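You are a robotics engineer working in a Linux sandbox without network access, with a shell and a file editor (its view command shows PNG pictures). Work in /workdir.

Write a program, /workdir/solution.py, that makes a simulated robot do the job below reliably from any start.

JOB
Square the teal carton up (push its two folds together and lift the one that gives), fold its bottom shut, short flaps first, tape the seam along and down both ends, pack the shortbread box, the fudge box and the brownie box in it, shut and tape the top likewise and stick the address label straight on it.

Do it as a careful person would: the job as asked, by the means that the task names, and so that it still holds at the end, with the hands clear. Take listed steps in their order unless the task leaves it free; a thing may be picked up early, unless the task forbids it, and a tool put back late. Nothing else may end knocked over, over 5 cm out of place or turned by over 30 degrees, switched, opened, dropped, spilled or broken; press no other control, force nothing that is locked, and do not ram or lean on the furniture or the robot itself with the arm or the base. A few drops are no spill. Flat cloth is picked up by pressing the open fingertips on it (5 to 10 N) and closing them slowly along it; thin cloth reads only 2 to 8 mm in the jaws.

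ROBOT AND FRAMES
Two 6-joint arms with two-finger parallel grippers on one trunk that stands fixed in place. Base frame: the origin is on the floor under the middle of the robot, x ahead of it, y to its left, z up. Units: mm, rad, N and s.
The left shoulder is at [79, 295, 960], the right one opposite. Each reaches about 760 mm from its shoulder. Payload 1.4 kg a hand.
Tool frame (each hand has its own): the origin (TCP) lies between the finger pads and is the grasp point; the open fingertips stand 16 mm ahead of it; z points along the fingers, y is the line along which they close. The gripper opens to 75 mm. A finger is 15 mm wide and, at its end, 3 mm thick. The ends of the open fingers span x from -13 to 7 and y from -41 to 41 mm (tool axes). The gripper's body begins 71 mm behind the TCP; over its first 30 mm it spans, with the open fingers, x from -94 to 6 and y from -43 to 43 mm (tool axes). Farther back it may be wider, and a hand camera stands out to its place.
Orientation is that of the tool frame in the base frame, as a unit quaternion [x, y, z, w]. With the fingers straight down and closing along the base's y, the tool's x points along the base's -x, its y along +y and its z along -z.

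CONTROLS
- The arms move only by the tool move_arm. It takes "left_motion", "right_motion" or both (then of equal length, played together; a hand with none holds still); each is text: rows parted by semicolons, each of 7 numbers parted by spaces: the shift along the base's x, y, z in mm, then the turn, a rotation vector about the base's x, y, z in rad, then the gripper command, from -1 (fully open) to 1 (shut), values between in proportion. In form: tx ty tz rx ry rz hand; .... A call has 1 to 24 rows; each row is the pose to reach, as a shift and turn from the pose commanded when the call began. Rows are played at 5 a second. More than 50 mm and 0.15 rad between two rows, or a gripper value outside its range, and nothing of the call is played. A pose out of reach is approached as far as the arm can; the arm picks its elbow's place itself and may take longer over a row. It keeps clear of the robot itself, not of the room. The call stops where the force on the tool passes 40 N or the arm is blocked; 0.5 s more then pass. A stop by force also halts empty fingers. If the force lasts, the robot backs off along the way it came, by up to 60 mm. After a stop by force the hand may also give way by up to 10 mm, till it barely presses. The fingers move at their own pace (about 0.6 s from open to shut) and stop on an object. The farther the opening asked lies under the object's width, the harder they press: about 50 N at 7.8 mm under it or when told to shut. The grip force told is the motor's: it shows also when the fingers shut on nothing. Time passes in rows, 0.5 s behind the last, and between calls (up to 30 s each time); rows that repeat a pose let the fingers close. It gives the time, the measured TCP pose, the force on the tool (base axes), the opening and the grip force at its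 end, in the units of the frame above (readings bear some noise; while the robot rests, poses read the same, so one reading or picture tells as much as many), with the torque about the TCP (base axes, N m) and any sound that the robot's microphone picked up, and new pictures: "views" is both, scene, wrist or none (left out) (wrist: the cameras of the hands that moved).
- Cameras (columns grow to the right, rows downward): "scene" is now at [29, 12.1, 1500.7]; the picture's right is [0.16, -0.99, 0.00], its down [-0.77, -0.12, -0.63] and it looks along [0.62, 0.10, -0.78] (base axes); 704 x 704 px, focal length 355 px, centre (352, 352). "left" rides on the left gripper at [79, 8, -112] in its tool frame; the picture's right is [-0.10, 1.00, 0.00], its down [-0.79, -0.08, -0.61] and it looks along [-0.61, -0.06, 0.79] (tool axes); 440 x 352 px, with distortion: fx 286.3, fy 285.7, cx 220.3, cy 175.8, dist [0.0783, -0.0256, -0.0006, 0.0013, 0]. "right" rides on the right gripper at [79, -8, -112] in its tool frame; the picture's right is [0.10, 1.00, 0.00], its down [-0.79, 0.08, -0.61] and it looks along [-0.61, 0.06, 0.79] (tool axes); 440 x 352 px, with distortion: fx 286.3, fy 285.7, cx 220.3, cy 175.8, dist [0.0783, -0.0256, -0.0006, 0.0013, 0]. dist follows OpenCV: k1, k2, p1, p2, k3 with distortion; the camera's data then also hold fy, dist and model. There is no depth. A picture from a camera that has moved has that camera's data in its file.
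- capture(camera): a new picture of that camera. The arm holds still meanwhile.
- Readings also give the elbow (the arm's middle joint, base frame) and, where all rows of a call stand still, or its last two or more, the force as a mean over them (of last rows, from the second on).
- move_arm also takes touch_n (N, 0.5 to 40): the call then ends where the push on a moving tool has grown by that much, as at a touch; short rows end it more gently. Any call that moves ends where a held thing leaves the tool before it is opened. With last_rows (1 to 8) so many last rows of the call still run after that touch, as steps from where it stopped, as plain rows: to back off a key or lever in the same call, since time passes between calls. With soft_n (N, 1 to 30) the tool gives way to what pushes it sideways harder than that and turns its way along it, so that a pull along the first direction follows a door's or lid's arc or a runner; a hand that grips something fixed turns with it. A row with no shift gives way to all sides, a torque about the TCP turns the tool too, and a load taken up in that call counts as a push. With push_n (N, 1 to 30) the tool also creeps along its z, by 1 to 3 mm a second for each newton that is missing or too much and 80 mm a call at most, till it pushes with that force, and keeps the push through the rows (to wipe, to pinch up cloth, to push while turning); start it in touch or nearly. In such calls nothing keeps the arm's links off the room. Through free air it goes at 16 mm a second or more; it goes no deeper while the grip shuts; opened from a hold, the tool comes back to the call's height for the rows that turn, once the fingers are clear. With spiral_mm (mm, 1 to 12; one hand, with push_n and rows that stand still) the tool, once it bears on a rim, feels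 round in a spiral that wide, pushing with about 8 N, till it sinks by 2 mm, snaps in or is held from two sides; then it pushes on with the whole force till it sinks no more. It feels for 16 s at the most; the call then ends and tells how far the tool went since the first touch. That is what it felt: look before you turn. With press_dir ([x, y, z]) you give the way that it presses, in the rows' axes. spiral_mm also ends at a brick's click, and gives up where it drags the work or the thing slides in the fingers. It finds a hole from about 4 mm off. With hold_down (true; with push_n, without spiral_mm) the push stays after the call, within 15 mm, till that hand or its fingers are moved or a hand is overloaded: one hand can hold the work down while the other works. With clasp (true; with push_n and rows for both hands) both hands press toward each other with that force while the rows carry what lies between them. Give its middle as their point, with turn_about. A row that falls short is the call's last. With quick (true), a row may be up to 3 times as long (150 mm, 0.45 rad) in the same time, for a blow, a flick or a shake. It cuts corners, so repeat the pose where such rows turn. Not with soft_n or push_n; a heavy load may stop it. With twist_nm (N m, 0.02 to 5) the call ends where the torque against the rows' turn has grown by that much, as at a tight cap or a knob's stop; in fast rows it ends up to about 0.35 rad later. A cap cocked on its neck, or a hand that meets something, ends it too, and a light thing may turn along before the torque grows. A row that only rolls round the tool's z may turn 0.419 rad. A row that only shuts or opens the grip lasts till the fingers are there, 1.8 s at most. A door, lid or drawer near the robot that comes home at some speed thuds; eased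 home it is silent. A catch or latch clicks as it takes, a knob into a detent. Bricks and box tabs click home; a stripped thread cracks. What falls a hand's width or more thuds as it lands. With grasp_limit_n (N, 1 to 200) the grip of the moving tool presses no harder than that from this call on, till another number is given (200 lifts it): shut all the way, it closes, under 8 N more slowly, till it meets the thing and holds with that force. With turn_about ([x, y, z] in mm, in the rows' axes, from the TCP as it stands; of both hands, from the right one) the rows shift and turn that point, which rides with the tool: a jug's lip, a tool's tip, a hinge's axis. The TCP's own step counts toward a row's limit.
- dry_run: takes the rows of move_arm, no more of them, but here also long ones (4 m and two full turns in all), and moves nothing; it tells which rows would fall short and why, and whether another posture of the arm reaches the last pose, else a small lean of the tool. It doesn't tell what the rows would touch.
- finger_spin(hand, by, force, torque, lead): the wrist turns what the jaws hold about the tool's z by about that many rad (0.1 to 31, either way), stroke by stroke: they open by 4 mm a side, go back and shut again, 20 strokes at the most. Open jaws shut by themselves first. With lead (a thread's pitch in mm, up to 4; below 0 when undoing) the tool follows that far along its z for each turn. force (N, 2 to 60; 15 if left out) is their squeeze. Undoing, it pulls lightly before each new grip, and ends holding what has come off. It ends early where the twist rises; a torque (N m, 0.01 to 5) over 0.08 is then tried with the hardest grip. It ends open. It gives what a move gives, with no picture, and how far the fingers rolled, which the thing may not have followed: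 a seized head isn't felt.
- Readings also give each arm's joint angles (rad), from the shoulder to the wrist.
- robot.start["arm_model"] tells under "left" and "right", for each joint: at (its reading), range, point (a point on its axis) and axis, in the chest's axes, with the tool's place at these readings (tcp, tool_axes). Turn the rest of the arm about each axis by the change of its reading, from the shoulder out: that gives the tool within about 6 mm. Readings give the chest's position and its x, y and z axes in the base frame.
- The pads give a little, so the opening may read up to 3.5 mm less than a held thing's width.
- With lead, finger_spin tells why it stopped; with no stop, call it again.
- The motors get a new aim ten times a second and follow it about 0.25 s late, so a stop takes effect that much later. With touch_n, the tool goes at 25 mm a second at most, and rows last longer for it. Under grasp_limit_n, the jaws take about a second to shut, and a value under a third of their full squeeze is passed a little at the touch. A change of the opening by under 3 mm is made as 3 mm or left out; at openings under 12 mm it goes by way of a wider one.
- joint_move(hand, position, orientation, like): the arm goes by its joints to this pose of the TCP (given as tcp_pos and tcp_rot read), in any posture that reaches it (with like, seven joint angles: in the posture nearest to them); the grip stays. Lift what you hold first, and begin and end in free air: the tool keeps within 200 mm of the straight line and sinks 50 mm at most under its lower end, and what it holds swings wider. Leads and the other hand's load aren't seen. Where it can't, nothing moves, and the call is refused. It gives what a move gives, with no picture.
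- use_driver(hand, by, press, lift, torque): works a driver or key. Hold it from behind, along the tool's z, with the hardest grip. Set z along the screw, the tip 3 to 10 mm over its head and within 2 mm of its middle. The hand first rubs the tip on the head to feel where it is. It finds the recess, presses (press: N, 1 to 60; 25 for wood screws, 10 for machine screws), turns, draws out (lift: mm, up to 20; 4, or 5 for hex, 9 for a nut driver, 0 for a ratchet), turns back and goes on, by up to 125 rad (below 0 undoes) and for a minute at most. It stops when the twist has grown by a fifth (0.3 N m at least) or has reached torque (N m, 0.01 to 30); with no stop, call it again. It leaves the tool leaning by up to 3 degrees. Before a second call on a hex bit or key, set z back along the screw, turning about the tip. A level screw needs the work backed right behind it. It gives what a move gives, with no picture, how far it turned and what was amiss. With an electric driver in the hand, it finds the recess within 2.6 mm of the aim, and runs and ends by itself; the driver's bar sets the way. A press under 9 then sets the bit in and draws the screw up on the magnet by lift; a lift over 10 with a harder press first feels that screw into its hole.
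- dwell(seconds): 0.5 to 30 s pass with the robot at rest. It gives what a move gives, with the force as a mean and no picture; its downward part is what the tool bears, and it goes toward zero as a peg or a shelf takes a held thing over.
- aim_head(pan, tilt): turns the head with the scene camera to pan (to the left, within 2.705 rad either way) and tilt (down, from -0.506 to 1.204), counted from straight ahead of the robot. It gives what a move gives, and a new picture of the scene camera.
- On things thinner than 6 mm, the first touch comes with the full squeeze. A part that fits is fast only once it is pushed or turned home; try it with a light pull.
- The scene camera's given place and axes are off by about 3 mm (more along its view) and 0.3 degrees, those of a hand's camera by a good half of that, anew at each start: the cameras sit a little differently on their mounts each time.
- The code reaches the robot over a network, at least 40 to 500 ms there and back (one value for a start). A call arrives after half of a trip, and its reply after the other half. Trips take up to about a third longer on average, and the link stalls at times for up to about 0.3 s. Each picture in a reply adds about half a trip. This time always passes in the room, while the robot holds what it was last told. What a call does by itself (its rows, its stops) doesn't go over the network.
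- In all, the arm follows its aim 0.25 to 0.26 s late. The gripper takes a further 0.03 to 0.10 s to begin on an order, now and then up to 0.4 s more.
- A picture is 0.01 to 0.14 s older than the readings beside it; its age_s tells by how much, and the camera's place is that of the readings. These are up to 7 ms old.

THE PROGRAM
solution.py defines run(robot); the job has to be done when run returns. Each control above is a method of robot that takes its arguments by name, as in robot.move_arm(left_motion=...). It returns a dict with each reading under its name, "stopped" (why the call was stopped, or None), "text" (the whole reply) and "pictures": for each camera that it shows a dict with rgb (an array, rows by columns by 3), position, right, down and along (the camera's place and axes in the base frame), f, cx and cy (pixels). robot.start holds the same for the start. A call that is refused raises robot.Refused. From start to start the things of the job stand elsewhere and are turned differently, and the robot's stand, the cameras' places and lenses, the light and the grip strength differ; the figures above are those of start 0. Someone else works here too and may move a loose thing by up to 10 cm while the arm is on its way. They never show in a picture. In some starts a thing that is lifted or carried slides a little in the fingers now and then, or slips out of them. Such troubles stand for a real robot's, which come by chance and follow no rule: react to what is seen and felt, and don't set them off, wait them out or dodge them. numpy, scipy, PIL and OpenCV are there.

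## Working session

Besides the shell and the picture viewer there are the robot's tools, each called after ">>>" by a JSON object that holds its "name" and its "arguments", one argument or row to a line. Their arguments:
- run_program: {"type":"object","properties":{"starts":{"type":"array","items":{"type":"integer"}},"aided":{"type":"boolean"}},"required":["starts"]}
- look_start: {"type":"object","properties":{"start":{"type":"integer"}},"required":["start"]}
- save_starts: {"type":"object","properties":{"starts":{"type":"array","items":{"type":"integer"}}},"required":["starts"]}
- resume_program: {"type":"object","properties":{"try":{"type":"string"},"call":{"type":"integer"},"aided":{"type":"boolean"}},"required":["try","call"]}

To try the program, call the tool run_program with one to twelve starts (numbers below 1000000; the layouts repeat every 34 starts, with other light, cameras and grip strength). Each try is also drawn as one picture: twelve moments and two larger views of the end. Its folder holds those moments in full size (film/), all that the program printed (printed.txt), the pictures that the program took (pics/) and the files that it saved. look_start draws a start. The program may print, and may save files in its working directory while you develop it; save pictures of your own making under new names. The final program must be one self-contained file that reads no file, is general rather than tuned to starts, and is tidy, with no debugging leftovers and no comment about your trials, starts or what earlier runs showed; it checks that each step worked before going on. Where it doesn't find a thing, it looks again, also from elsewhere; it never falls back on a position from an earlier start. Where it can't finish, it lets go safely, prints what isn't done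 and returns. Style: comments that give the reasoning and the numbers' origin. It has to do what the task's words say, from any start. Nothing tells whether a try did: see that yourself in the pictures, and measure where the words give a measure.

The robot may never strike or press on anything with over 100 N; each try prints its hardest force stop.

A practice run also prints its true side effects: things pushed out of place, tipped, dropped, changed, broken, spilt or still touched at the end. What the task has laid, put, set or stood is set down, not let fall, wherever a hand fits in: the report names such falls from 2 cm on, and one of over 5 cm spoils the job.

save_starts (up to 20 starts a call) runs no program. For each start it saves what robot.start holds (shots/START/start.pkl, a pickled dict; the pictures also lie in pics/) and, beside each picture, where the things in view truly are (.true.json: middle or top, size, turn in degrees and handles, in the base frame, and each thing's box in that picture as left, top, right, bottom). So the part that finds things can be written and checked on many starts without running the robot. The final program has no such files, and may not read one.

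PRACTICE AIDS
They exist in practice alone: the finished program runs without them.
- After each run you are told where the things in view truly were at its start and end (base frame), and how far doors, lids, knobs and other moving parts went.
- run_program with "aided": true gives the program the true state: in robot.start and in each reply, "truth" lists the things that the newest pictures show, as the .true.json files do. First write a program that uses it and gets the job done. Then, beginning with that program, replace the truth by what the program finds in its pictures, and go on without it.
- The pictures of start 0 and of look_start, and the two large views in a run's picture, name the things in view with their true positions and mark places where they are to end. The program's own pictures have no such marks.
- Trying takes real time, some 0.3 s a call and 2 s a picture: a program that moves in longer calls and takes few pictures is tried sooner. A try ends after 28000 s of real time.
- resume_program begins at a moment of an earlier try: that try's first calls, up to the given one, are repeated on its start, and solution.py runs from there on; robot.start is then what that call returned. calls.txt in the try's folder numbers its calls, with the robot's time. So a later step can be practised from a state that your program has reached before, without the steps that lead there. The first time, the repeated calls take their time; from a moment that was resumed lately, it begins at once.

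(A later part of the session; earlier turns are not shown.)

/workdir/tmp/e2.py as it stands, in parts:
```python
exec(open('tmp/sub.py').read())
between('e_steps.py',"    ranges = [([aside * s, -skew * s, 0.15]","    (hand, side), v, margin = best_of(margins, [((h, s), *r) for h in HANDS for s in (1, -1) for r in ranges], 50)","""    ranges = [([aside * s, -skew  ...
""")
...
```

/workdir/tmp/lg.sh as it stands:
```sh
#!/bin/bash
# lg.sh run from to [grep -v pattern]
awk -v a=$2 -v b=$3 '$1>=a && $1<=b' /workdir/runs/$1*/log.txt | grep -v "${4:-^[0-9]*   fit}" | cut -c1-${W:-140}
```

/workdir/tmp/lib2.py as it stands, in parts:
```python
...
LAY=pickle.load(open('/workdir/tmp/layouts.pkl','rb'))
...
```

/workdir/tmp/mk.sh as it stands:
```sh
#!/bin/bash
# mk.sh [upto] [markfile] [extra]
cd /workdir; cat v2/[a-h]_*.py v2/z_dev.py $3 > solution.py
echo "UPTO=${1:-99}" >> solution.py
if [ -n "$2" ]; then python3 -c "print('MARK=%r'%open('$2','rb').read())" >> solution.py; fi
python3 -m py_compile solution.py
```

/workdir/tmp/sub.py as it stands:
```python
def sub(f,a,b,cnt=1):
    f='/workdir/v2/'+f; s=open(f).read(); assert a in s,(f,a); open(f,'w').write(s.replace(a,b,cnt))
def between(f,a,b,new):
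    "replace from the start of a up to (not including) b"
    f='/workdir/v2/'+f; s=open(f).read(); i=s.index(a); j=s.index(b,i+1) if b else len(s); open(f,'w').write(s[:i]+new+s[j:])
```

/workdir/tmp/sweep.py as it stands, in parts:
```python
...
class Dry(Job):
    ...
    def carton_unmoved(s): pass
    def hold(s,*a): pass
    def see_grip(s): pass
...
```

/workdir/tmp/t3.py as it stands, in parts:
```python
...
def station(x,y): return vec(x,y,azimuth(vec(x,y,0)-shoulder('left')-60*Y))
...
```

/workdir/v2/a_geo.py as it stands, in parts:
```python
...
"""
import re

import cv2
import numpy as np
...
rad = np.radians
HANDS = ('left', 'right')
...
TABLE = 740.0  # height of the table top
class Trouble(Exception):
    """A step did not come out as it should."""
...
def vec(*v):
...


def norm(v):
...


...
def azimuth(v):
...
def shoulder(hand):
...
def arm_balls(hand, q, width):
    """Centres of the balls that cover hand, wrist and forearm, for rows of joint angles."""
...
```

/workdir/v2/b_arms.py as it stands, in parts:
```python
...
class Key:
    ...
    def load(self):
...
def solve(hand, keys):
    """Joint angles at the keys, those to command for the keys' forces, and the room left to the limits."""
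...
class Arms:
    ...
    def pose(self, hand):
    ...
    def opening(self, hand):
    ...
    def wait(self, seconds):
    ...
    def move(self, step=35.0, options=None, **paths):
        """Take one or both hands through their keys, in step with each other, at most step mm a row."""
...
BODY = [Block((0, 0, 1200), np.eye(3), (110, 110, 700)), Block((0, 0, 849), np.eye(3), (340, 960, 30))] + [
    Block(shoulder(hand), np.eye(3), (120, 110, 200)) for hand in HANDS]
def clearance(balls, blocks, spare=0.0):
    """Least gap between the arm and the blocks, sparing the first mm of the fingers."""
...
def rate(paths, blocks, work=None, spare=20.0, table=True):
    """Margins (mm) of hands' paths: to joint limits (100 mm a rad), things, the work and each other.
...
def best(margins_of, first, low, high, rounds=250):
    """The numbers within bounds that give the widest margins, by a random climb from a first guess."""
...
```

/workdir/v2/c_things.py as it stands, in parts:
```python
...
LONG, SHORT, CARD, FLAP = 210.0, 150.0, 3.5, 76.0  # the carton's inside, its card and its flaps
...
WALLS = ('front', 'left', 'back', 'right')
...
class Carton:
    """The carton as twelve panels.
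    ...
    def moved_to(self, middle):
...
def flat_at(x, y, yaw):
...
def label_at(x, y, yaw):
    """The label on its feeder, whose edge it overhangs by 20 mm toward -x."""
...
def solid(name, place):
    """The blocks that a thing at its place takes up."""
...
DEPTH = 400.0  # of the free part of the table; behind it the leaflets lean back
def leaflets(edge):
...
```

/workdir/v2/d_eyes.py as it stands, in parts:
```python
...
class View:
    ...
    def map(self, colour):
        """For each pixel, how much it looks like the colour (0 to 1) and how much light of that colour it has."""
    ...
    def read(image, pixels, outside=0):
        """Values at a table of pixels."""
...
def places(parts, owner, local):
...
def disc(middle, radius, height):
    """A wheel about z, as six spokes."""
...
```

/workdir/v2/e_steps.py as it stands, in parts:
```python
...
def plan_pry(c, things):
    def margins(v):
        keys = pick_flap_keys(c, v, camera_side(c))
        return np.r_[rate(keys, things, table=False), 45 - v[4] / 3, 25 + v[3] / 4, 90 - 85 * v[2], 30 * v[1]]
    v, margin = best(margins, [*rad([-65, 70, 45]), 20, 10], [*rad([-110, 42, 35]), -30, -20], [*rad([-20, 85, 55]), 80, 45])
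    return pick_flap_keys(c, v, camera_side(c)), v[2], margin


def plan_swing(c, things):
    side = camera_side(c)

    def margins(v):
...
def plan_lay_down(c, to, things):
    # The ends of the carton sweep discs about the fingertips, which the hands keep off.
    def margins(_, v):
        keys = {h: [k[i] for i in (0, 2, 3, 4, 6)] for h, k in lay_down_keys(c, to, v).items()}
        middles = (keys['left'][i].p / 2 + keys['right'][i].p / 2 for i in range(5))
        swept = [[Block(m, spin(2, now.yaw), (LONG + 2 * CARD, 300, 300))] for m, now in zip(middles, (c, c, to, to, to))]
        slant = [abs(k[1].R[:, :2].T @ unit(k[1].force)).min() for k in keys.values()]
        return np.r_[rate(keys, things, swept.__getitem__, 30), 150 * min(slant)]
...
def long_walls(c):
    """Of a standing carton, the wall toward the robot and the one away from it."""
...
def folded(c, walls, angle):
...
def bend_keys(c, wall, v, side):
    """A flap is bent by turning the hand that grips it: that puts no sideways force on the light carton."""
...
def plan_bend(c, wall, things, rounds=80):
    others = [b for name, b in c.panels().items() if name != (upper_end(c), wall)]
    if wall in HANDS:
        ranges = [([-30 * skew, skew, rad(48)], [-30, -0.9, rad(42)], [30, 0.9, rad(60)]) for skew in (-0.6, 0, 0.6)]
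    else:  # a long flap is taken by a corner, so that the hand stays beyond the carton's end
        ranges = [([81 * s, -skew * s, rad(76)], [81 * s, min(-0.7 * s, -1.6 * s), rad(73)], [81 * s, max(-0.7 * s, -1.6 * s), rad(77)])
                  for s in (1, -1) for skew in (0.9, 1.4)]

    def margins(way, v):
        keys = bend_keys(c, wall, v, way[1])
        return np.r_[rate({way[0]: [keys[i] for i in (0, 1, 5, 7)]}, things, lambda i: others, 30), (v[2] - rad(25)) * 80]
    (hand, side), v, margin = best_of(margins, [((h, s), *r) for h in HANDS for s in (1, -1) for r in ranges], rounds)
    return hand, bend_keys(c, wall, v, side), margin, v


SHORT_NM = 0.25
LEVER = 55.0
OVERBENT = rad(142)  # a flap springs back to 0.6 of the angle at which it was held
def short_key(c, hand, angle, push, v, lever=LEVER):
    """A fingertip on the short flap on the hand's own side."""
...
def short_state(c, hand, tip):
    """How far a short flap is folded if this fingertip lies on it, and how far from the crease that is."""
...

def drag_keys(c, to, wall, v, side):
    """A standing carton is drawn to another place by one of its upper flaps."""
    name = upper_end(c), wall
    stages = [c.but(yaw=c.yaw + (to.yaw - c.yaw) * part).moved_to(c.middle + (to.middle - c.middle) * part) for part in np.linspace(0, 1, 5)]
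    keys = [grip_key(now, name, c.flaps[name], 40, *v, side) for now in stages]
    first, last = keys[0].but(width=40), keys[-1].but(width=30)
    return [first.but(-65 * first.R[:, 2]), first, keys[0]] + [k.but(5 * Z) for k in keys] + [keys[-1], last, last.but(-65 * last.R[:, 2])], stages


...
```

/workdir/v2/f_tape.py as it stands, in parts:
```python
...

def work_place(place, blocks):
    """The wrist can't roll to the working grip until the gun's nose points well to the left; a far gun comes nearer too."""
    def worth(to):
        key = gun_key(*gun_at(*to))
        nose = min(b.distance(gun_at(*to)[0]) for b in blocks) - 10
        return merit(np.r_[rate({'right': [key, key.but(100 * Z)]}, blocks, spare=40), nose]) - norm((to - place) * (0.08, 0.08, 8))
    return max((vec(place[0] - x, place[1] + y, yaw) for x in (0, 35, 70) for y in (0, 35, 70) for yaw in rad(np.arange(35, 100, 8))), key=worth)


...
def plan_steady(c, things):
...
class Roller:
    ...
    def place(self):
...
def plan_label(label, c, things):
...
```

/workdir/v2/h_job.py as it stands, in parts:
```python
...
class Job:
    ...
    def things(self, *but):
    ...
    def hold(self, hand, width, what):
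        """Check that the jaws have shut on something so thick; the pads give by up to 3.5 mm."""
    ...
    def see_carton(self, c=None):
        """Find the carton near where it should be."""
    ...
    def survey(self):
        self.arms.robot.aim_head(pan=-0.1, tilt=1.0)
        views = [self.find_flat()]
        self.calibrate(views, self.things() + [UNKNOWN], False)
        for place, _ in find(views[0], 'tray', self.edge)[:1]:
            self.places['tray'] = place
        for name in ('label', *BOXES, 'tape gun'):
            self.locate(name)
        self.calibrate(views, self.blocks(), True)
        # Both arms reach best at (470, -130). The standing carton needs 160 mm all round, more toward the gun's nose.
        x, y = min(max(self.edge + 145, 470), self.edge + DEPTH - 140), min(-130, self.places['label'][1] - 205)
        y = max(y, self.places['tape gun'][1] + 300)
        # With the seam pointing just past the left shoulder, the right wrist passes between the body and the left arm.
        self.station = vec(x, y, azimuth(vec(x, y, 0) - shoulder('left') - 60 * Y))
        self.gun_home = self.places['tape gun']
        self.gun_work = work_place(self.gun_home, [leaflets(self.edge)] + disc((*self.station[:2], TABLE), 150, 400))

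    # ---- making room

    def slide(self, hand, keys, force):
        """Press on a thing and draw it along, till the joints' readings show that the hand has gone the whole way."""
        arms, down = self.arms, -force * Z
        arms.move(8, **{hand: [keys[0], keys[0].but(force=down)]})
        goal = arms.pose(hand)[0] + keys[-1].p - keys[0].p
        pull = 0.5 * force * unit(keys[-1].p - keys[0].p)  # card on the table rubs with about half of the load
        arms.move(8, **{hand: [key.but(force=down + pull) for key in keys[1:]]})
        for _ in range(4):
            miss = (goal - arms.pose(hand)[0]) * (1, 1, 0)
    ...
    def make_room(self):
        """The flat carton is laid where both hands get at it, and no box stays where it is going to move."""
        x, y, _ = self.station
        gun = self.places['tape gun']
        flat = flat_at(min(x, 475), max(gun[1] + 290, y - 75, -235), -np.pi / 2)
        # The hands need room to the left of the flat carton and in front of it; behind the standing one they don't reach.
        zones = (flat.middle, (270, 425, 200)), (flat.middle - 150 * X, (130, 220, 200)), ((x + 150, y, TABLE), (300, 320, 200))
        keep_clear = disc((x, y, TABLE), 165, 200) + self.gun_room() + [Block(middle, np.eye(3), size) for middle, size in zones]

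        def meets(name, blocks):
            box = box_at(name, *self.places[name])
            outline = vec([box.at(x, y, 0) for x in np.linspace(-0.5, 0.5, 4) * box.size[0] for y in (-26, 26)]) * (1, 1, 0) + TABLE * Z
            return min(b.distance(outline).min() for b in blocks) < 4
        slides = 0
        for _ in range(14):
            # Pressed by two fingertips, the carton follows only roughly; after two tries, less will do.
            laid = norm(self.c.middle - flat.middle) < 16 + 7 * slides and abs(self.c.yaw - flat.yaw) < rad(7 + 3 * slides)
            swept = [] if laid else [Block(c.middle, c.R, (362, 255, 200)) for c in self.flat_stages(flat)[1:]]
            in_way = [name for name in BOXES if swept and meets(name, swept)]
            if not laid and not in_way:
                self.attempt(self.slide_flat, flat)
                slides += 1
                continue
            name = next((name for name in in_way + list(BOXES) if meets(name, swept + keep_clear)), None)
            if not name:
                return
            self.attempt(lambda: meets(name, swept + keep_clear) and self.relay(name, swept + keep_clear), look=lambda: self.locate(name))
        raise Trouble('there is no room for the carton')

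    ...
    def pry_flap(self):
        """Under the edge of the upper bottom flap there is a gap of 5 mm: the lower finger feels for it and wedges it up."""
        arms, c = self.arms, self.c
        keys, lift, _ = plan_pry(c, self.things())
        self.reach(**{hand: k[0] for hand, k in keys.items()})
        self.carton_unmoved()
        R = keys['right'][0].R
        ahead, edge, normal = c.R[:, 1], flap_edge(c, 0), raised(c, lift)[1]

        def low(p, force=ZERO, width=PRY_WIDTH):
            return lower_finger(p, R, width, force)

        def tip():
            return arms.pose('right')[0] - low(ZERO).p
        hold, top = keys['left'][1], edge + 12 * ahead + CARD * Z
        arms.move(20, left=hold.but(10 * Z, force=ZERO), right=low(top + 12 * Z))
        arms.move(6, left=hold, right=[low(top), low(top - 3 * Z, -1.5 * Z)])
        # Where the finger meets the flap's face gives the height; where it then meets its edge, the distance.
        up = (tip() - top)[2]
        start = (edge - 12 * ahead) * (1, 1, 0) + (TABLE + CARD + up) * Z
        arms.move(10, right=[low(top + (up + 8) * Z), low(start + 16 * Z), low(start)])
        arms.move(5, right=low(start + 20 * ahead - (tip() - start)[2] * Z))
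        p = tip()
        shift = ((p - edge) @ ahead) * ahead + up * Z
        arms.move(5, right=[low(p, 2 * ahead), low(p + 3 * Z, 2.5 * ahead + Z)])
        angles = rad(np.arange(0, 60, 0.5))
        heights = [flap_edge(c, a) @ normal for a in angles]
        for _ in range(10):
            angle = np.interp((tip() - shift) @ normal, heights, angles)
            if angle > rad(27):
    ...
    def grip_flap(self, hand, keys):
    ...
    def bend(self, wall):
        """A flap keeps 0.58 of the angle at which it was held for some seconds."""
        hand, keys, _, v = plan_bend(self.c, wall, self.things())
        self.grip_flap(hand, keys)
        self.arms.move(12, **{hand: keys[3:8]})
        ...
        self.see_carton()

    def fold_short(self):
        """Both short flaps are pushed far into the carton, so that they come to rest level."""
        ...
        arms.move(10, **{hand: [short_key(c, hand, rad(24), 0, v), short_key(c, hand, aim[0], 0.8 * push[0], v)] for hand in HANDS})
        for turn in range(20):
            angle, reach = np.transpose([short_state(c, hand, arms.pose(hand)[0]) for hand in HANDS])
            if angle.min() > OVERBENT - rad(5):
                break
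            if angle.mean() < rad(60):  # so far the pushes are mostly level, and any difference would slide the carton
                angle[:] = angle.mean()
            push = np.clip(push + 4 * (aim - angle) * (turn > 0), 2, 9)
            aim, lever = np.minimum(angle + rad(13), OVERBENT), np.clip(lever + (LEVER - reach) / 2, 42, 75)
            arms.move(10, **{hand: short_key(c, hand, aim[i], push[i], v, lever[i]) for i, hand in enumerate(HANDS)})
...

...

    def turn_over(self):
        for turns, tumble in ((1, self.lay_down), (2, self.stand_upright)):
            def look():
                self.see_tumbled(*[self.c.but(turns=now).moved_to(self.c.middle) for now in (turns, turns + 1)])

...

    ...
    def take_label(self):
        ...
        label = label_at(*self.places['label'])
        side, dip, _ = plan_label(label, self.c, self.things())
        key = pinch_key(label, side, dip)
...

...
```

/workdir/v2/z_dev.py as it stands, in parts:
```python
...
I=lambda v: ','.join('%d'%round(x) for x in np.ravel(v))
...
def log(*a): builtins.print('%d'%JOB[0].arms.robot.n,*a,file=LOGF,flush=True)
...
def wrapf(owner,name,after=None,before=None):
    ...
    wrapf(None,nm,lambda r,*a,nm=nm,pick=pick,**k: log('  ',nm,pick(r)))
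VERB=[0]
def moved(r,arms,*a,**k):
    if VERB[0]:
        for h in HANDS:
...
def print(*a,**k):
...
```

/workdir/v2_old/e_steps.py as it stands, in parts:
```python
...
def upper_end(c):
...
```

```bash
cd /workdir; export OMP_NUM_THREADS=1; cat > tmp/p1.py <<'EOF'
exec(open('tmp/sub.py').read())
sub('e_steps.py',"""    else:  # a long flap is taken by a corner, so that the hand stays beyond the carton's end
        ranges = [([81 * s, -skew * s, rad(76)], [81 * s, min(-0.7 * s, -1.6 * s), rad(73)], [81 * s, max(-0.7 * s, -1.6 * s), rad(77)])
                  for s in (1, -1) for skew in (0.9, 1.4)]
""","""    else:  # a long flap is taken by a corner, so far askew that the gripper's body passes beyond the other one's end
        ranges = [([84 * s, -1.2 * s, rad(75)], [84 * s, min(-1.14 * s, -1.5 * s), rad(74)], [84 * s, max(-1.14 * s, -1.5 * s), rad(76)]) for s in (1, -1)]
""")
sub('e_steps.py',"""[keys[i] for i in (0, 1, 5, 7)]}, things, lambda i: others, 30), (v[2]""","""[keys[i] for i in (0, 1, 5, 6, 7)]}, things, lambda i: others, 30), (v[2]""")
sub('e_steps.py',"""    return hand, bend_keys(c, wall, v, side), margin, v
""","""    return hand, side, margin, v
""")
between('e_steps.py',"""    def margins(_, v):
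        keys = {h: [short_key""","""def drag_keys""","""    def margins(v):
        keys = {h: [short_key(c, h, a, SHORT_NM * 1000 / LEVER, v) for a in (rad(30), rad(70), rad(105), OVERBENT)] for h in HANDS}
        return rate(keys, things, lambda i: fixed, 15)
    # The first guesses come from a long search for cartons at the station.
    first = [-0.1, -0.1, 0.61, 1.19, 1.6, 10, 1.19, 0.7, 0.61, 1.12, -0.5, 7] if c.turns == 1 else [-0.1, -0.5, 0.61, 1.15, 1.64, 10, 1, 0.57, 0.93, 1.08, -0.5, 10]
    return best(margins, first, [-0.5, -0.6, rad(35), rad(62), -0.6, -30] * 2, [1.3, 1.5, rad(70), rad(88), 1.7, 15] * 2, rounds)


""")
sub('f_tape.py',"""    return max((vec(place[0] - x, place[1] + y, yaw) for x in (0, 35, 70) for y in (0, 35, 70) for yaw in rad(np.arange(35, 100, 8))), key=worth)
""","""    # It also makes way for the carton, by 90 mm at most: the table goes on for at least 115 mm beyond it.
    ys = np.maximum(np.minimum(place[1] + vec(0, 35, 70), STATION[1] - 295), place[1] - 90)
    return max((vec(place[0] - x, y, yaw) for x in (0, 35, 70) for y in set(ys) for yaw in rad(np.arange(35, 100, 8))), key=worth)
""")
sub('f_tape.py',"""def work_place(""","""STATION = vec(470, -130)  # where both arms reach the standing carton best


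def work_place(""")
between('h_job.py',"""        # Both arms reach best at (470""","""    # ---- making room""","""        self.gun_home = self.places['tape gun']
        self.choose_station(-np.inf)
        self.gun_work = work_place(self.gun_home, [leaflets(self.edge)] + disc((*self.station[:2], TABLE), 150, 400))
        self.choose_station(self.gun_home[1])

    def choose_station(self, gun_y):
        \"\"\"The standing carton needs 160 mm all round, more toward the label's feeder and the gun's nose.\"\"\"
        x = min(max(self.edge + 145, STATION[0]), self.edge + DEPTH - 140)
        y = max(min(STATION[1], self.places['label'][1] - 205), gun_y + 300)
        # With the seam pointing just past the left shoulder, the right wrist passes between the body and the left arm.
        self.station = vec(x, y, azimuth(vec(x, y, 0) - shoulder('left') - 60 * Y))

""")
sub('h_job.py',"""    def turn_over(self):
""","""    def turn_over(self):
        self.choose_station(self.places['tape gun'][1])
""")
between('h_job.py',"""        hand, keys, _, v = plan_bend(self.c, wall""","""    def fold_short""","""        arms, c = self.arms, self.c
        hand, side, _, v = plan_bend(c, wall, self.things())
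        keys = bend_keys(c, wall, v, side)
        self.grip_flap(hand, keys)
        for key, angle in zip(keys[3:8], np.linspace(c.flaps[upper_end(c), wall], v[2], 6)[1:]):
            arms.move(12, **{hand: key})
            caught = norm(arms.pose(hand)[0] - key.p) > 18
            if caught:
                angle -= rad(12)
                break
        arms.wait(4 if wall in HANDS else 9)
        self.c = folded(c, [wall], max(0.58 * angle, c.flaps[upper_end(c), wall]))
        self.hold(hand, CARD, 'flap')
        rest, loose, away = bend_keys(c, wall, (*v[:2], self.c.flaps[upper_end(c), wall] / 0.58), side)[8:]
        arms.move(15, **{hand: [rest, loose, loose, away]})
        if caught:
            raise Trouble('a flap could not be bent')
        self.see_carton()

""")
sub('h_job.py',"""        for turn in range(20):
            angle, reach = np.transpose([short_state(c, hand, arms.pose(hand)[0]) for hand in HANDS])
            if angle.min() > OVERBENT - rad(5):
                break
""","""        passed = [np.zeros(2)] * 4
        for turn in range(20):
            angle, reach = np.transpose([short_state(c, hand, arms.pose(hand)[0]) for hand in HANDS])
            passed.append(angle.copy())
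            if ((angle > OVERBENT - rad(5)) | (angle < passed[-5] + rad(2))).all():  # the boxes may stop a flap a little sooner
                break
""")
sub('h_job.py',"""            push = np.clip(push + 4 * (aim - angle) * (turn > 0), 2, 9)
""","""            push = np.clip(push + 4 * (aim - angle) * (turn > 0), 2, np.where(angle > rad(125), 6, 9))
""")
sub('z_dev.py',"""VERB=[0]
""","""VERB=[0]
wrapf(Job,'run_tape',before=lambda j: log('  seam tip',I(j.arms.pose('left')[0]-j.arms.goal['left'].p),j.arms.opening('left'),j.arms.goal['left'].width))
""")
EOF
python3 tmp/p1.py; sed -i 's/^    def hold(s,\*a): pass/    def hold(s,*a): pass/' tmp/sweep.py; grep -n "def between" -A8 tmp/sub.py; (python3 tmp/sweep.py 33 8 26 > tmp/sw1.txt 2>&1 &) ; python3 tmp/sweep.py 11 13 24; sleep 5; cat tmp/sw1.txt
```

```text
3:def between(f,a,b,new):
4-    "replace from the start of a up to (not including) b"
5-    f='/workdir/v2/'+f; s=open(f).read(); i=s.index(a); j=s.index(b,i+1) if b else len(s); open(f,'w').write(s[:i]+new+s[j:])
11 e190 y-55 450,-130 | bR>250,-399:33 pres39 | | | stea5 | upril23 2,-60,21 | pack-127 sR>290,1:80 | bend-2 | stea5 | | labe-3 pres26 | ok 935s/42s
13 e190 y-205 450,-160 | fR>270,10:78 rake16,0 bR>250,-530:57 pres39 | pry9 swin-3 | | stea8 | upril22 2,-63,23 | | bend1 | stea8 | | labe-3 pres24 | ok 962s/42s
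24 e290 y-55 470,-130 | bR>450,127:16 | | | | upril25 6,-56,17 | pack-24 sR>330,-333:78 pack-222 fL>350,67:83 pack-10 bL>370,107:90 | bend8 | | | labe-3 pres24 | ok 979s/42s
33 e190 y-5 450,-125 | bR>250,-320:38 pres39 | | | stea0 | upril22 4,-58,22 | pack-80 sL>290,115:90 pack-32 fL>330,135:90 | bend-3 | stea4 | | labe-3 pres26 | ok 959s/43s
8 e340 y-155 485,-130 | pres39 fR>380,-493:40 rake16,6 bR>480,127:-6 | pry11 | | | upril27 9,-54,17 | pack0 sR>380,-363:48 pack3 fR>400,-343:68 pack-15 bL>400,97:90 | | | | labe-3 pres24 | ok 1031s/46s
26 e240 y-5 470,-125 | bL>280,-318:55 pres39 | | | | upril27 4,-56,18 | pack-45 sR>540,-465:90 pack-2 fL>360,135:90 | bend7 | | | labe-3 pres25 | ok 987s/41s
```

```bash
cd /workdir; export OMP_NUM_THREADS=1; cat > tmp/t1.py <<'EOF'
exec(open('/workdir/tmp/lib2.py').read())
def station(x,y): return vec(x,y,azimuth(vec(x,y,0)-shoulder('left')-60*Y))
for n,x,y in ((11,450,-130),(33,450,-125),(13,450,-160),(24,470,-130)):
    s=station(x,y); t=LAY[n]['address label']; lab=vec(*t['centre'][:2],rad(t['yaw']+90)); things=[leaflets(190 if x==450 else 290)]+solid('label',lab)
    c=folded(Carton(0,0,s[2],3,np.pi/2).moved_to(s),HANDS,rad(85)); near,far=long_walls(c)
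    for cc,w in ((c,far),(folded(c,[far],rad(44)),near)):
        h,side,m,v=plan_bend(cc,w,things); k=bend_keys(cc,w,v,side); q,aim,room=solve(h,[k[i] for i in(0,1,5,6,7)]); b=arm_balls(h,q,np.zeros(5))
        print(n,w,h,side,I(m),v.round(2),I(100*room),[int(clearance(b,[t])) for t in things+BODY],I(np.degrees(q[-1])))
    c=folded(c,WALLS,np.pi/2); side,dip,m=plan_label(label_at(*lab),c,things); print('label',side,dip,I(m),'steady',I(plan_steady(c,things)[1]))
EOF
python3 tmp/t1.py
```

```text
11 front left 1 13,-2,93,17,60,68 [84.   -1.14  1.29] 71,87,63,39,13 [178, 132, 119, 72, -2, 95, 224] -59,46,132,-81,31,71
11 back left -1 21,29,93,19,66,68 [-84.     1.14   1.29] 63,80,69,47,21 [166, 121, 111, 83, 28, 85, 207] -32,47,128,-76,-43,-69
label 1 0.55 51,-4,80,125,55,76,121,22,125,22 steady 63,80,125,30,47,33,5,133,110,116,43,39
33 front left 1 12,-3,93,17,60,68 [84.   -1.14  1.29] 70,86,62,38,12 [179, 120, 124, 73, -3, 93, 227] -59,46,133,-81,31,71
33 back left -1 20,28,93,19,66,68 [-84.     1.14   1.29] 61,78,68,47,20 [167, 112, 119, 83, 28, 83, 209] -32,47,128,-76,-43,-69
label 1 0.55 26,-4,80,125,55,78,121,22,125,22 steady 56,60,101,33,44,33,5,133,110,116,42,39
13 front left 1 20,1,93,17,58,68 [84.   -1.14  1.29] 79,97,68,45,20 [175, 80, 78, 67, 1, 98, 209] -61,48,126,-76,31,71
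13 back left -1 27,31,93,19,63,68 [-84.     1.15   1.29] 71,89,71,51,27 [163, 35, 33, 82, 31, 96, 192] -35,49,122,-73,-41,-70
label 1 0.55 74,-4,80,125,55,70,121,22,125,22 steady 65,48,126,29,42,29,9,133,110,117,44,37
24 front left 1 17,9,93,17,59,68 [84.   -1.14  1.29] 76,93,66,43,17 [255, 170, 169, 79, 8, 97, 234] -57,47,129,-78,31,71
24 back left -1 24,40,93,20,64,68 [-84.     1.15   1.29] 67,85,69,49,24 [244, 149, 158, 93, 39, 90, 219] -31,48,125,-74,-42,-70
label 1 0.55 71,-4,80,125,54,81,121,22,125,22 steady 52,67,97,32,44,31,18,133,110,116,44,39
```

```bash
cd /workdir; export OMP_NUM_THREADS=1; python3 - <<'EOF'
exec(open('/workdir/tmp/lib2.py').read())
import collections
for n in range(34):
    T=LAY[n]; e=T['swirl lollipop']['centre'][0]-158
    print(n,int(e),[(k[:6],int(t['centre'][0]-e),int(t['centre'][1]),int(t['centre'][2]),int(t.get('yaw',0))) for k,t in T.items() if 'leaflet' in k],end=' | ')
print([ (k,t) for k,t in LAY[11].items() if 'leaflet' in k])
EOF
grep -ho "carton leaflet middle \[[^]]*\]" -r runs/*/*.txt 2>/dev/null | sort | uniq -c | sort -rn | head; python3 - <<'EOF'
import pickle,glob
for r in ('081_start11','081_start24','081_start8','081_start13'):
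    for f in sorted(glob.glob('/workdir/runs/%s/look_*.pkl'%r))[:30]:
        T=pickle.load(open(f,'rb'))['truth']
        if 'carton leaflet' in T: print(r,T['carton leaflet']); break
EOF
```

```text
0 340 [] | 1 290 [] | 2 240 [] | 3 190 [] | 4 240 [] | 5 340 [] | 6 290 [] | 7 290 [] | 8 340 [] | 9 190 [] | 10 290 [] | 11 190 [] | 12 340 [] | 13 190 [] | 14 240 [] | 15 340 [] | 16 240 [] | 17 240 [] | 18 240 [] | 19 290 [] | 20 190 [] | 21 190 [] | 22 240 [] | 23 340 [] | 24 290 [] | 25 240 [] | 26 240 [] | 27 290 [] | 28 240 [] | 29 190 [] | 30 340 [] | 31 290 [] | 32 290 [] | 33 190 [] | []
081_start11 {'name': 'carton leaflet', 'centre': [700.0, -104.0, 873.0], 'size': [420.0, 193.0, 265.0], 'yaw': -91.0, 'tilt': 0, 'foot_top_z': [740.0, 1005.0]}
081_start24 {'name': 'carton leaflet', 'centre': [789.0, -80.0, 873.0], 'size': [420.0, 193.0, 265.0], 'yaw': -90.0, 'tilt': 0, 'foot_top_z': [740.0, 1005.0]}
081_start8 {'name': 'carton leaflet', 'centre': [839.0, -180.0, 873.0], 'size': [420.0, 193.0, 265.0], 'yaw': -90.0, 'tilt': 0, 'foot_top_z': [740.0, 1005.0]}
081_start13 {'name': 'carton leaflet', 'centre': [689.0, -230.0, 873.0], 'size': [420.0, 193.0, 265.0], 'yaw': -90.0, 'tilt': 0, 'foot_top_z': [740.0, 1005.0]}
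```

```bash
cd /workdir; cat > tmp/trk.py <<'EOF'
import pickle,glob,sys
# trk.py RUN... : where things that should stay put moved
for r in sys.argv[1:]:
    last={}
    for f in sorted(glob.glob('/workdir/runs/%s*/look_*.pkl'%r)):
        T=pickle.load(open(f,'rb'))['truth']
        for k,t in T.items():
            if k.startswith('teal') or k.endswith(' box') or 'gun' in k or 'centre' not in t: continue
            p=t['centre']
            if k in last and len([1 for o in T if o==k])==1 and 2<max(abs(a-b) for a,b in zip(p,last[k][1])) and 'lolli' not in k and 'roof' not in k: print(r,k,last[k][0],last[k][1],'->',f[-8:-4],p)
            last[k]=f[-8:-4],p
EOF
python3 tmp/trk.py 081_start11 082 083 081_start24 081_start8 081_start13 | cut -c1-150 | head -20
```

```text
081_start11 carton leaflet 0109 [700.0, -104.0, 873.0] -> 0217 [714.0, -100.0, 873.0]
081_start13 biscuit holder 0032 [410.0, 258.0, 755.0] -> 0035 [410.0, 802.0, 750.0]
081_start13 biscuit holder 0035 [410.0, 802.0, 750.0] -> 0037 [410.0, 258.0, 755.0]
081_start13 biscuit holder 0048 [410.0, 258.0, 755.0] -> 0051 [410.0, 802.0, 750.0]
081_start13 biscuit holder 0053 [410.0, 802.0, 750.0] -> 0064 [410.0, 258.0, 755.0]
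081_start13 biscuit holder 0064 [410.0, 258.0, 755.0] -> 0068 [410.0, 802.0, 750.0]
081_start13 biscuit holder 0103 [410.0, 802.0, 750.0] -> 0105 [410.0, 258.0, 755.0]
081_start13 biscuit holder 0105 [410.0, 258.0, 755.0] -> 0108 [410.0, 802.0, 750.0]
081_start13 biscuit holder 0127 [410.0, 802.0, 750.0] -> 0139 [410.0, 258.0, 755.0]
```

```bash
cd /workdir; cat > tmp/leaf.py <<'EOF'
import pickle,glob,sys,cv2,numpy as np
# leaf.py RUN x y w h: shift of a patch of the scene pictures against the first one
r=sys.argv[1]; x,y,w,h=map(int,sys.argv[2:6]); ref=None; last=(0,0)
for f in sorted(glob.glob('/workdir/runs/%s*/look_*.pkl'%r)):
    e=pickle.load(open(f,'rb'))
    if e['cam']!='scene': continue
    g=np.float32(cv2.imdecode(e['pic']['rgb'],0))
    if ref is None: ref=g[y:y+h,x:x+w]; continue
    m=cv2.matchTemplate(g[y-15:y+h+15,x-15:x+w+15],ref,cv2.TM_CCOEFF_NORMED); _,v,_,p=cv2.minMaxLoc(m); p=(p[0]-15,p[1]-15)
    if v>0.6 and p!=last: print(f[-8:-4],p,round(v,2),end=' | '); last=p
print()
EOF
python3 tmp/leaf.py 081_start11 280 205 60 30;  python3 tmp/leaf.py 081_start11 350 205 60 30; W=110 tmp/lg.sh 081_start11 78 220 '^[0-9]*   fit\|      [lr] \|roll\|hold\|carton 12' | awk '{print $1,$2,$3,$4,$5}' | tr '\n' '|' | cut -c1-1800
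```

```text
0129 (-1, -1) 0.94 | 0147 (-2, -1) 0.84 | 
0129 (-2, -2) 0.89 | 0147 (-3, -3) 0.8 | 
78 calib 332,-145 y-81 t0|78 ===== 1 make room|78 RELAY fudge box |78 plan_relay (84, 'left', -1,|80 again left fudge box|87 again left fudge box|87 RELAY brownie box |87 plan_relay (16, 'right', -1,|91 again right brownie box|98 again right brownie box|98 SLIDE_FLAT   |105 carton 30 1.00 455,-95|105 ===== 2 square the|106 carton 30 0.99 455,-95|106 SWING   |106 PRY_FLAP   |106 plan_pry 37,33,35,59,25,83,29,37,29,20,29  |129 carton 30 0.99 465,-95|129 plan_swing ('-86,85,40,50,-6', '71,23,53,22,109,61,88,61,55,72,57,44,58,64,98,18,64,50') |141 STAND   |147 carton 30 0.98 463,-88|147 ===== 3 fold the|147 CENTRE   |147 BEND left  |147 plan_bend ('right', '48,105,228,35,114,33') |156 carton 30 0.91 470,-93|156 BEND right  |156 plan_bend ('right', '45,107,227,32,111,34') |164 carton 30 0.90 468,-93|164 FOLD_SHORT   |164 plan_short 55,99,157,15,77,34,107,161,26,94,27  |180 carton 30 0.81 469,-97|180 CENTRE   |180 BEND back  |180 plan_bend ('left', '33,66,167,23,58,67') |190 carton 30 0.82 469,-97|190 BEND front  |190 plan_bend ('left', '38,32,167,23,59,67') |201 carton 30 0.89 467,-94|201 ===== 4 tape the|201 TAKE_GUN   |201 PIVOT_GUN   |201 plan_pivot 71,74,83,125,40  |203 again right tape gun|203 plan_pivot 71,75,83,125,40  |211 again right tape gun|217 grip (array([-2.58, 0.53, -0.02]),|217 SHUT_LONG   |
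```

```bash
cd /workdir; export OMP_NUM_THREADS=1; cat > tmp/p1.py <<'EOF'
exec(open('tmp/sub.py').read())
sub('h_job.py',"x = min(max(self.edge + 145, STATION[0]), self.edge + DEPTH - 140)","x = min(max(self.edge + 145, STATION[0]), self.edge + DEPTH - 130)")
sub('h_job.py',"flat = flat_at(min(x, 475), max","flat = flat_at(min(x, 475, self.edge + DEPTH - 142), max")
sub('h_job.py',"""            arms.move(12, **{hand: key})
            caught =""","""            with suppress(Short):  # the wrist may be kept a little way off the robot's plate
                arms.move(12, **{hand: key})
            caught =""")
sub('h_job.py',"plan_label(label, self.c, self.things())","plan_label(label, self.c, self.things('label') + solid('label', self.places['label'])[:1])")
sub('a_geo.py',"import re\n","import re\nfrom contextlib import suppress\n")
EOF
python3 tmp/p1.py; head -30 v2/a_geo.py; tmp/mk.sh
```

```text
"""Make up, pack, tape and label the teal carton with two arms.

Units are mm, rad, N and s in the robot's base frame. A hand's pose is the
point midway between its fingertips together with its tool axes.
"""
import re
from contextlib import suppress

import cv2
import numpy as np
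from scipy.optimize import least_squares
from scipy.spatial.distance import cdist
from scipy.spatial.transform import Rotation

X, Y, Z = np.eye(3)
ZERO = np.zeros(3)
rad = np.radians
HANDS = ('left', 'right')
SIDE = {'left': 1, 'right': -1}
TABLE = 740.0  # height of the table top


class Trouble(Exception):
    """A step did not come out as it should."""


# ---------------------------------------------------------------- geometry

def vec(*v):
    return np.array(v if len(v) > 1 else v[0], float)
```

>>> {"name": "run_program", "arguments": {
  "starts": [11,24,8,13],
  "aided": true
}}

```text
start 11: the program ran to its end; ended at 1556 s after 577 calls; force stops 0; side effects: none; picture: runs/084_start11/film.png
truly, at the start (base frame, mm): teal carton middle [329.0, -72.0, 742.0], turned -82.0 degrees; shortbread box middle [334.0, 248.0, 759.0], turned 162.0 degrees; teal carton inside top [285.0, -78.0, 818.0], turned -82.0 degrees; fudge box middle [319.0, 116.0, 756.0], turned -28.0 degrees; brownie box middle [558.0, 38.0, 758.0], turned -93.0 degrees; address label middle [509.0, 215.0, 815.0], turned -81.0 degrees; swirl lollipop middle [348.0, 468.0, 779.0], turned -90.0 degrees; swirl lollipop middle [348.0, 408.0, 779.0], turned -90.0 degrees; peppermint stick middle [301.0, 408.0, 772.0], turned 0.0 degrees; gingerbread roof middle [455.0, 474.0, 792.0], turned 0.0 degrees; gingerbread roof middle [455.0, 430.0, 792.0], turned 0.0 degrees; biscuit holder middle [410.0, 408.0, 755.0], turned -90.0 degrees; teal carton left bottom flap middle [241.0, -54.0, 748.0], turned to 0.0 degrees (shut 90.0, open 0.0); green-dotted tree biscuit middle [455.0, 386.0, 783.0], turned 0.0 degrees; teal carton front bottom flap middle [242.0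, -84.0, 742.0], turned to 0.0 degrees (shut 90.0, open 0.0); grooved board middle [430.0, 680.0, 748.0], turned -90.0 degrees
truly, at the end (base frame, mm): address label middle [449.0, -132.0, 845.0], turned -145.0 degrees; gingerbread roof middle [455.0, 474.0, 792.0], turned 0.0 degrees; grooved board middle [430.0, 680.0, 748.0], turned -90.0 degrees; gingerbread roof middle [455.0, 430.0, 792.0], turned 0.0 degrees; biscuit holder middle [410.0, 408.0, 755.0], turned -90.0 degrees; green-dotted tree biscuit middle [455.0, 386.0, 783.0], turned 0.0 degrees; red-dotted tree biscuit middle [455.0, 342.0, 779.0], turned 0.0 degrees
truly, parts that move: teal carton left bottom flap turns from 90 (shut) to 0 (open) degrees: 0 at the start, 0 to 141 on the way, 89.7 at the end; teal carton front bottom flap turns from 90 (shut) to 0 (open) degrees: 0 at the start, -4.1 to 90.3 on the way, 90 at the end; teal carton left wall turns from 90 (shut) to 0 (open) degrees: 2 at the start, 2 to 135 on the way, 89.7 at the end; teal carton left top flap turns from 90 (shut) to 0 (open) degrees: 0 at the start, -1.2 to 136.5 on the way, 90 at the end; teal carton front top flap turns from 90 (shut) to 0 (open) degrees: 0 at the start, -3.5 to 90.3 on the way, 90.2 at the end; teal carton back wall turns from 90 (shut) to 0 (open) degrees: 178 at the start, 45 to 178 on the way, 89.8 at the end; teal carton back bottom flap turns from 90 (shut) to 0 (open) degrees: 0 at the start, -57.5 to 90.3 on the way, 90 at the end; teal carton back top flap turns from 90 (shut) to 0 (open) degrees: 0 at the start, -12.1 to 90.3 on the way, 90.3 at the end
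trying again: the flap is not in the jaws
trying again: the flap is not in the jaws
trying again: a flap could not be bent
trying again: a flap could not be bent
trying again: a flap could not be bent
1:88 2:116 3:156 4:221 5:281 6:316 7:373 8:500 9:551 10:558 11:576

start 24: the program ran to its end; ended at 1359 s after 516 calls; force stops 0; side effects: none; picture: runs/084_start24/film.png
truly, at the start (base frame, mm): teal carton middle [475.0, -55.0, 742.0], turned -90.0 degrees; shortbread box middle [335.0, 226.0, 759.0], turned 105.0 degrees; teal carton inside top [430.0, -55.0, 818.0], turned -90.0 degrees; fudge box middle [483.0, 241.0, 756.0], turned 157.0 degrees; brownie box middle [641.0, -105.0, 758.0], turned -86.0 degrees; address label middle [593.0, 195.0, 815.0], turned -90.0 degrees; teal carton back bottom flap middle [386.0, -205.0, 751.0], turned to 0.0 degrees (shut 90.0, open 0.0); teal carton front bottom flap middle [386.0, -55.0, 742.0], turned to 0.0 degrees (shut 90.0, open 0.0); teal carton left bottom flap middle [390.0, -25.0, 748.0], turned to 0.0 degrees (shut 90.0, open 0.0); teal carton back wall middle [475.0, -205.0, 751.0], turned to 178.0 degrees (shut 90.0, open 0.0); swirl lollipop middle [448.0, 408.0, 779.0], turned -90.0 degrees; peppermint stick middle [401.0, 408.0, 772.0], turned 0.0 degrees; teal carton left wall middle [475.0, -25.0, 748.0], turned to 2.0 degrees (shut 90.0, open 0.0); teal carton back top flap middle [564.0, -205.0, 751.0], turned to 0.0 degrees (shut 90.0, open 0.0); green-dotted tree biscuit middle [555.0, 386.0, 783.0], turned 0.0 degrees; label feeder middle [631.0, 195.0, 777.0], turned -90.0 degrees
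truly, at the end (base frame, mm): brownie box middle [524.0, -166.0, 765.0], turned 149.0 degrees; address label middle [593.0, 195.0, 815.0], turned -90.0 degrees; red tape gun middle [454.0, -432.0, 769.0], turned 52.0 degrees
truly, parts that move: teal carton back bottom flap turns from 90 (shut) to 0 (open) degrees: 0 at the start, -51.6 to 90.4 on the way, 90 at the end; teal carton front bottom flap turns from 90 (shut) to 0 (open) degrees: 0 at the start, -5.3 to 90.3 on the way, 90.2 at the end; teal carton left bottom flap turns from 90 (shut) to 0 (open) degrees: 0 at the start, 0 to 146.2 on the way, 89.7 at the end; teal carton back wall turns from 90 (shut) to 0 (open) degrees: 178 at the start, 45 to 178 on the way, 90.1 at the end; teal carton left wall turns from 90 (shut) to 0 (open) degrees: 2 at the start, 2 to 135 on the way, 89.9 at the end; teal carton back top flap turns from 90 (shut) to 0 (open) degrees: 0 at the start, -10 to 1.7 on the way, -0.9 at the end; teal carton left top flap turns from 90 (shut) to 0 (open) degrees: 0 at the start, -1.5 to 48.6 on the way, 25.6 at the end; teal carton front top flap turns from 90 (shut) to 0 (open) degrees: 0 at the start, 0 to 6.6 on the way, 0.1 at the end
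trying again: the brownie box has moved
trying again: a short flap did not go down
trying again: the shortbread box has moved
trying again: the shortbread box is not in the jaws
trying again: the brownie box has moved
trying again: a pose is out of the right arm's reach
trying again: a pose is out of the right arm's reach
trying again: a pose is out of the right arm's reach
TROUBLE Trouble("a pose is out of the right arm's reach") [('fold', 2185), ('fold_short', 2158), ('reach', 1762), ('travel', 525), ('move', 318), ('rows', 298)]
1:79 2:131 3:174 4:271 5:331 6:366 7:467

start 8: the program ran to its end; ended at 1654 s after 574 calls; force stops 0; side effects: none; picture: runs/084_start8/film.png
truly, at the start (base frame, mm): shortbread box middle [404.0, 90.0, 759.0], turned 107.0 degrees; teal carton inside top [480.0, -155.0, 818.0], turned -90.0 degrees; fudge box middle [537.0, 12.0, 756.0], turned 176.0 degrees; brownie box middle [710.0, -120.0, 758.0], turned -90.0 degrees; address label middle [643.0, 95.0, 815.0], turned -90.0 degrees; teal carton back bottom flap middle [436.0, -305.0, 751.0], turned to 0.0 degrees (shut 90.0, open 0.0); teal carton front bottom flap middle [436.0, -155.0, 742.0], turned to 0.0 degrees (shut 90.0, open 0.0); teal carton left bottom flap middle [440.0, -125.0, 748.0], turned to 0.0 degrees (shut 90.0, open 0.0); swirl lollipop middle [498.0, 368.0, 779.0], turned -90.0 degrees; peppermint stick middle [451.0, 308.0, 772.0], turned 0.0 degrees; swirl lollipop middle [498.0, 308.0, 779.0], turned -90.0 degrees; teal carton back wall middle [525.0, -305.0, 751.0], turned to 178.0 degrees (shut 90.0, open 0.0); teal carton left wall middle [525.0, -125.0, 748.0], turned to 2.0 degrees (shut 90.0, open 0.0); gingerbread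 roof middle [605.0, 374.0, 792.0], turned 0.0 degrees; biscuit holder middle [560.0, 308.0, 755.0], turned -90.0 degrees; teal carton back top flap middle [614.0, -305.0, 751.0], turned to 0.0 degrees (shut 90.0, open 0.0)
truly, at the end (base frame, mm): address label middle [456.0, -151.0, 845.0], turned -134.0 degrees
truly, parts that move: teal carton back bottom flap turns from 90 (shut) to 0 (open) degrees: 0 at the start, -57.7 to 90.3 on the way, 90.2 at the end; teal carton front bottom flap turns from 90 (shut) to 0 (open) degrees: 0 at the start, -2.8 to 90.3 on the way, 90 at the end; teal carton left bottom flap turns from 90 (shut) to 0 (open) degrees: 0 at the start, 0 to 143.1 on the way, 89.7 at the end; teal carton back wall turns from 90 (shut) to 0 (open) degrees: 178 at the start, 45 to 178 on the way, 89.9 at the end; teal carton left wall turns from 90 (shut) to 0 (open) degrees: 2 at the start, 2 to 135 on the way, 89.6 at the end; teal carton back top flap turns from 90 (shut) to 0 (open) degrees: 0 at the start, -11.8 to 90.3 on the way, 90.3 at the end; teal carton left top flap turns from 90 (shut) to 0 (open) degrees: 0 at the start, 0 to 136.5 on the way, 90 at the end; teal carton front top flap turns from 90 (shut) to 0 (open) degrees: 0 at the start, -2.1 to 90.3 on the way, 90.2 at the end
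trying again: stopped in row 4 (left hand): the held thing left the tool; the commanded pose is now the measured one
1:110 2:167 3:209 4:274 5:337 6:371 7:418 8:494 9:546 10:553 11:573

start 13: the program ran to its end; ended at 1022 s after 404 calls; force stops 0; side effects: none; picture: runs/084_start13/film.png
truly, at the start (base frame, mm): teal carton middle [375.0, -205.0, 742.0], turned -90.0 degrees; shortbread box middle [329.0, 86.0, 759.0], turned -27.0 degrees; teal carton inside top [330.0, -205.0, 818.0], turned -90.0 degrees; fudge box middle [404.0, -41.0, 756.0], turned -17.0 degrees; brownie box middle [560.0, -170.0, 758.0], turned -90.0 degrees; address label middle [493.0, 45.0, 815.0], turned -90.0 degrees; teal carton front bottom flap middle [286.0, -205.0, 742.0], turned to 0.0 degrees (shut 90.0, open 0.0); teal carton left bottom flap middle [290.0, -175.0, 748.0], turned to 0.0 degrees (shut 90.0, open 0.0); teal carton left wall middle [375.0, -175.0, 748.0], turned to 2.0 degrees (shut 90.0, open 0.0); teal carton back bottom flap middle [286.0, -355.0, 751.0], turned to 0.0 degrees (shut 90.0, open 0.0); teal carton back wall middle [375.0, -355.0, 751.0], turned to 178.0 degrees (shut 90.0, open 0.0); swirl lollipop middle [348.0, 258.0, 779.0], turned -90.0 degrees; peppermint stick middle [301.0, 258.0, 772.0], turned 0.0 degrees; teal carton left top flap middle [460.0, -175.0, 748.0], turned to 0.0 degrees (shut 90.0, open 0.0); teal carton front top flap middle [464.0, -205.0, 742.0], turned to 0.0 degrees (shut 90.0, open 0.0); red-dotted tree biscuit middle [455.0, 192.0, 779.0], turned 0.0 degrees
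truly, at the end (base frame, mm): shortbread box middle [329.0, 86.0, 759.0], turned -27.0 degrees; fudge box middle [258.0, -523.0, 756.0], turned 0.0 degrees; brownie box middle [262.0, -24.0, 758.0], turned 138.0 degrees; red tape gun middle [384.0, -557.0, 769.0], turned 33.0 degrees; teal carton right top flap middle [460.0, 267.0, 873.0], turned to -1.0 degrees (shut 90.0, open 0.0)
truly, parts that move: teal carton front bottom flap turns from 90 (shut) to 0 (open) degrees: 0 at the start, -11.6 to 90.3 on the way, 90.2 at the end; teal carton left bottom flap turns from 90 (shut) to 0 (open) degrees: 0 at the start, 0 to 143 on the way, 89.9 at the end; teal carton left wall turns from 90 (shut) to 0 (open) degrees: 2 at the start, 2 to 135 on the way, 89.4 at the end; teal carton back bottom flap turns from 90 (shut) to 0 (open) degrees: 0 at the start, -50.1 to 90.3 on the way, 90.2 at the end; teal carton back wall turns from 90 (shut) to 0 (open) degrees: 178 at the start, 45 to 178 on the way, 90.6 at the end; teal carton left top flap turns from 90 (shut) to 0 (open) degrees: 0 at the start, -0.1 to 1.5 on the way, 1.5 at the end; teal carton front top flap turns from 90 (shut) to 0 (open) degrees: 0 at the start, 0 to 2.7 on the way, 0.8 at the end; teal carton back top flap turns from 90 (shut) to 0 (open) degrees: 0 at the start, -13.7 to 2.6 on the way, -1.4 at the end
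trying again: a short flap did not go down
trying again: the carton has moved
trying again: the carton has moved
trying again: the flap is not in the jaws
TROUBLE Trouble("a pose is out of the left arm's reach") [('pack', 2386), ('centre', 2126), ('grip_flap', 2114), ('reach', 1762), ('travel', 534), ('move', 318), ('rows', 298)]
1:126 2:153 3:195 4:292 5:352 6:387
```

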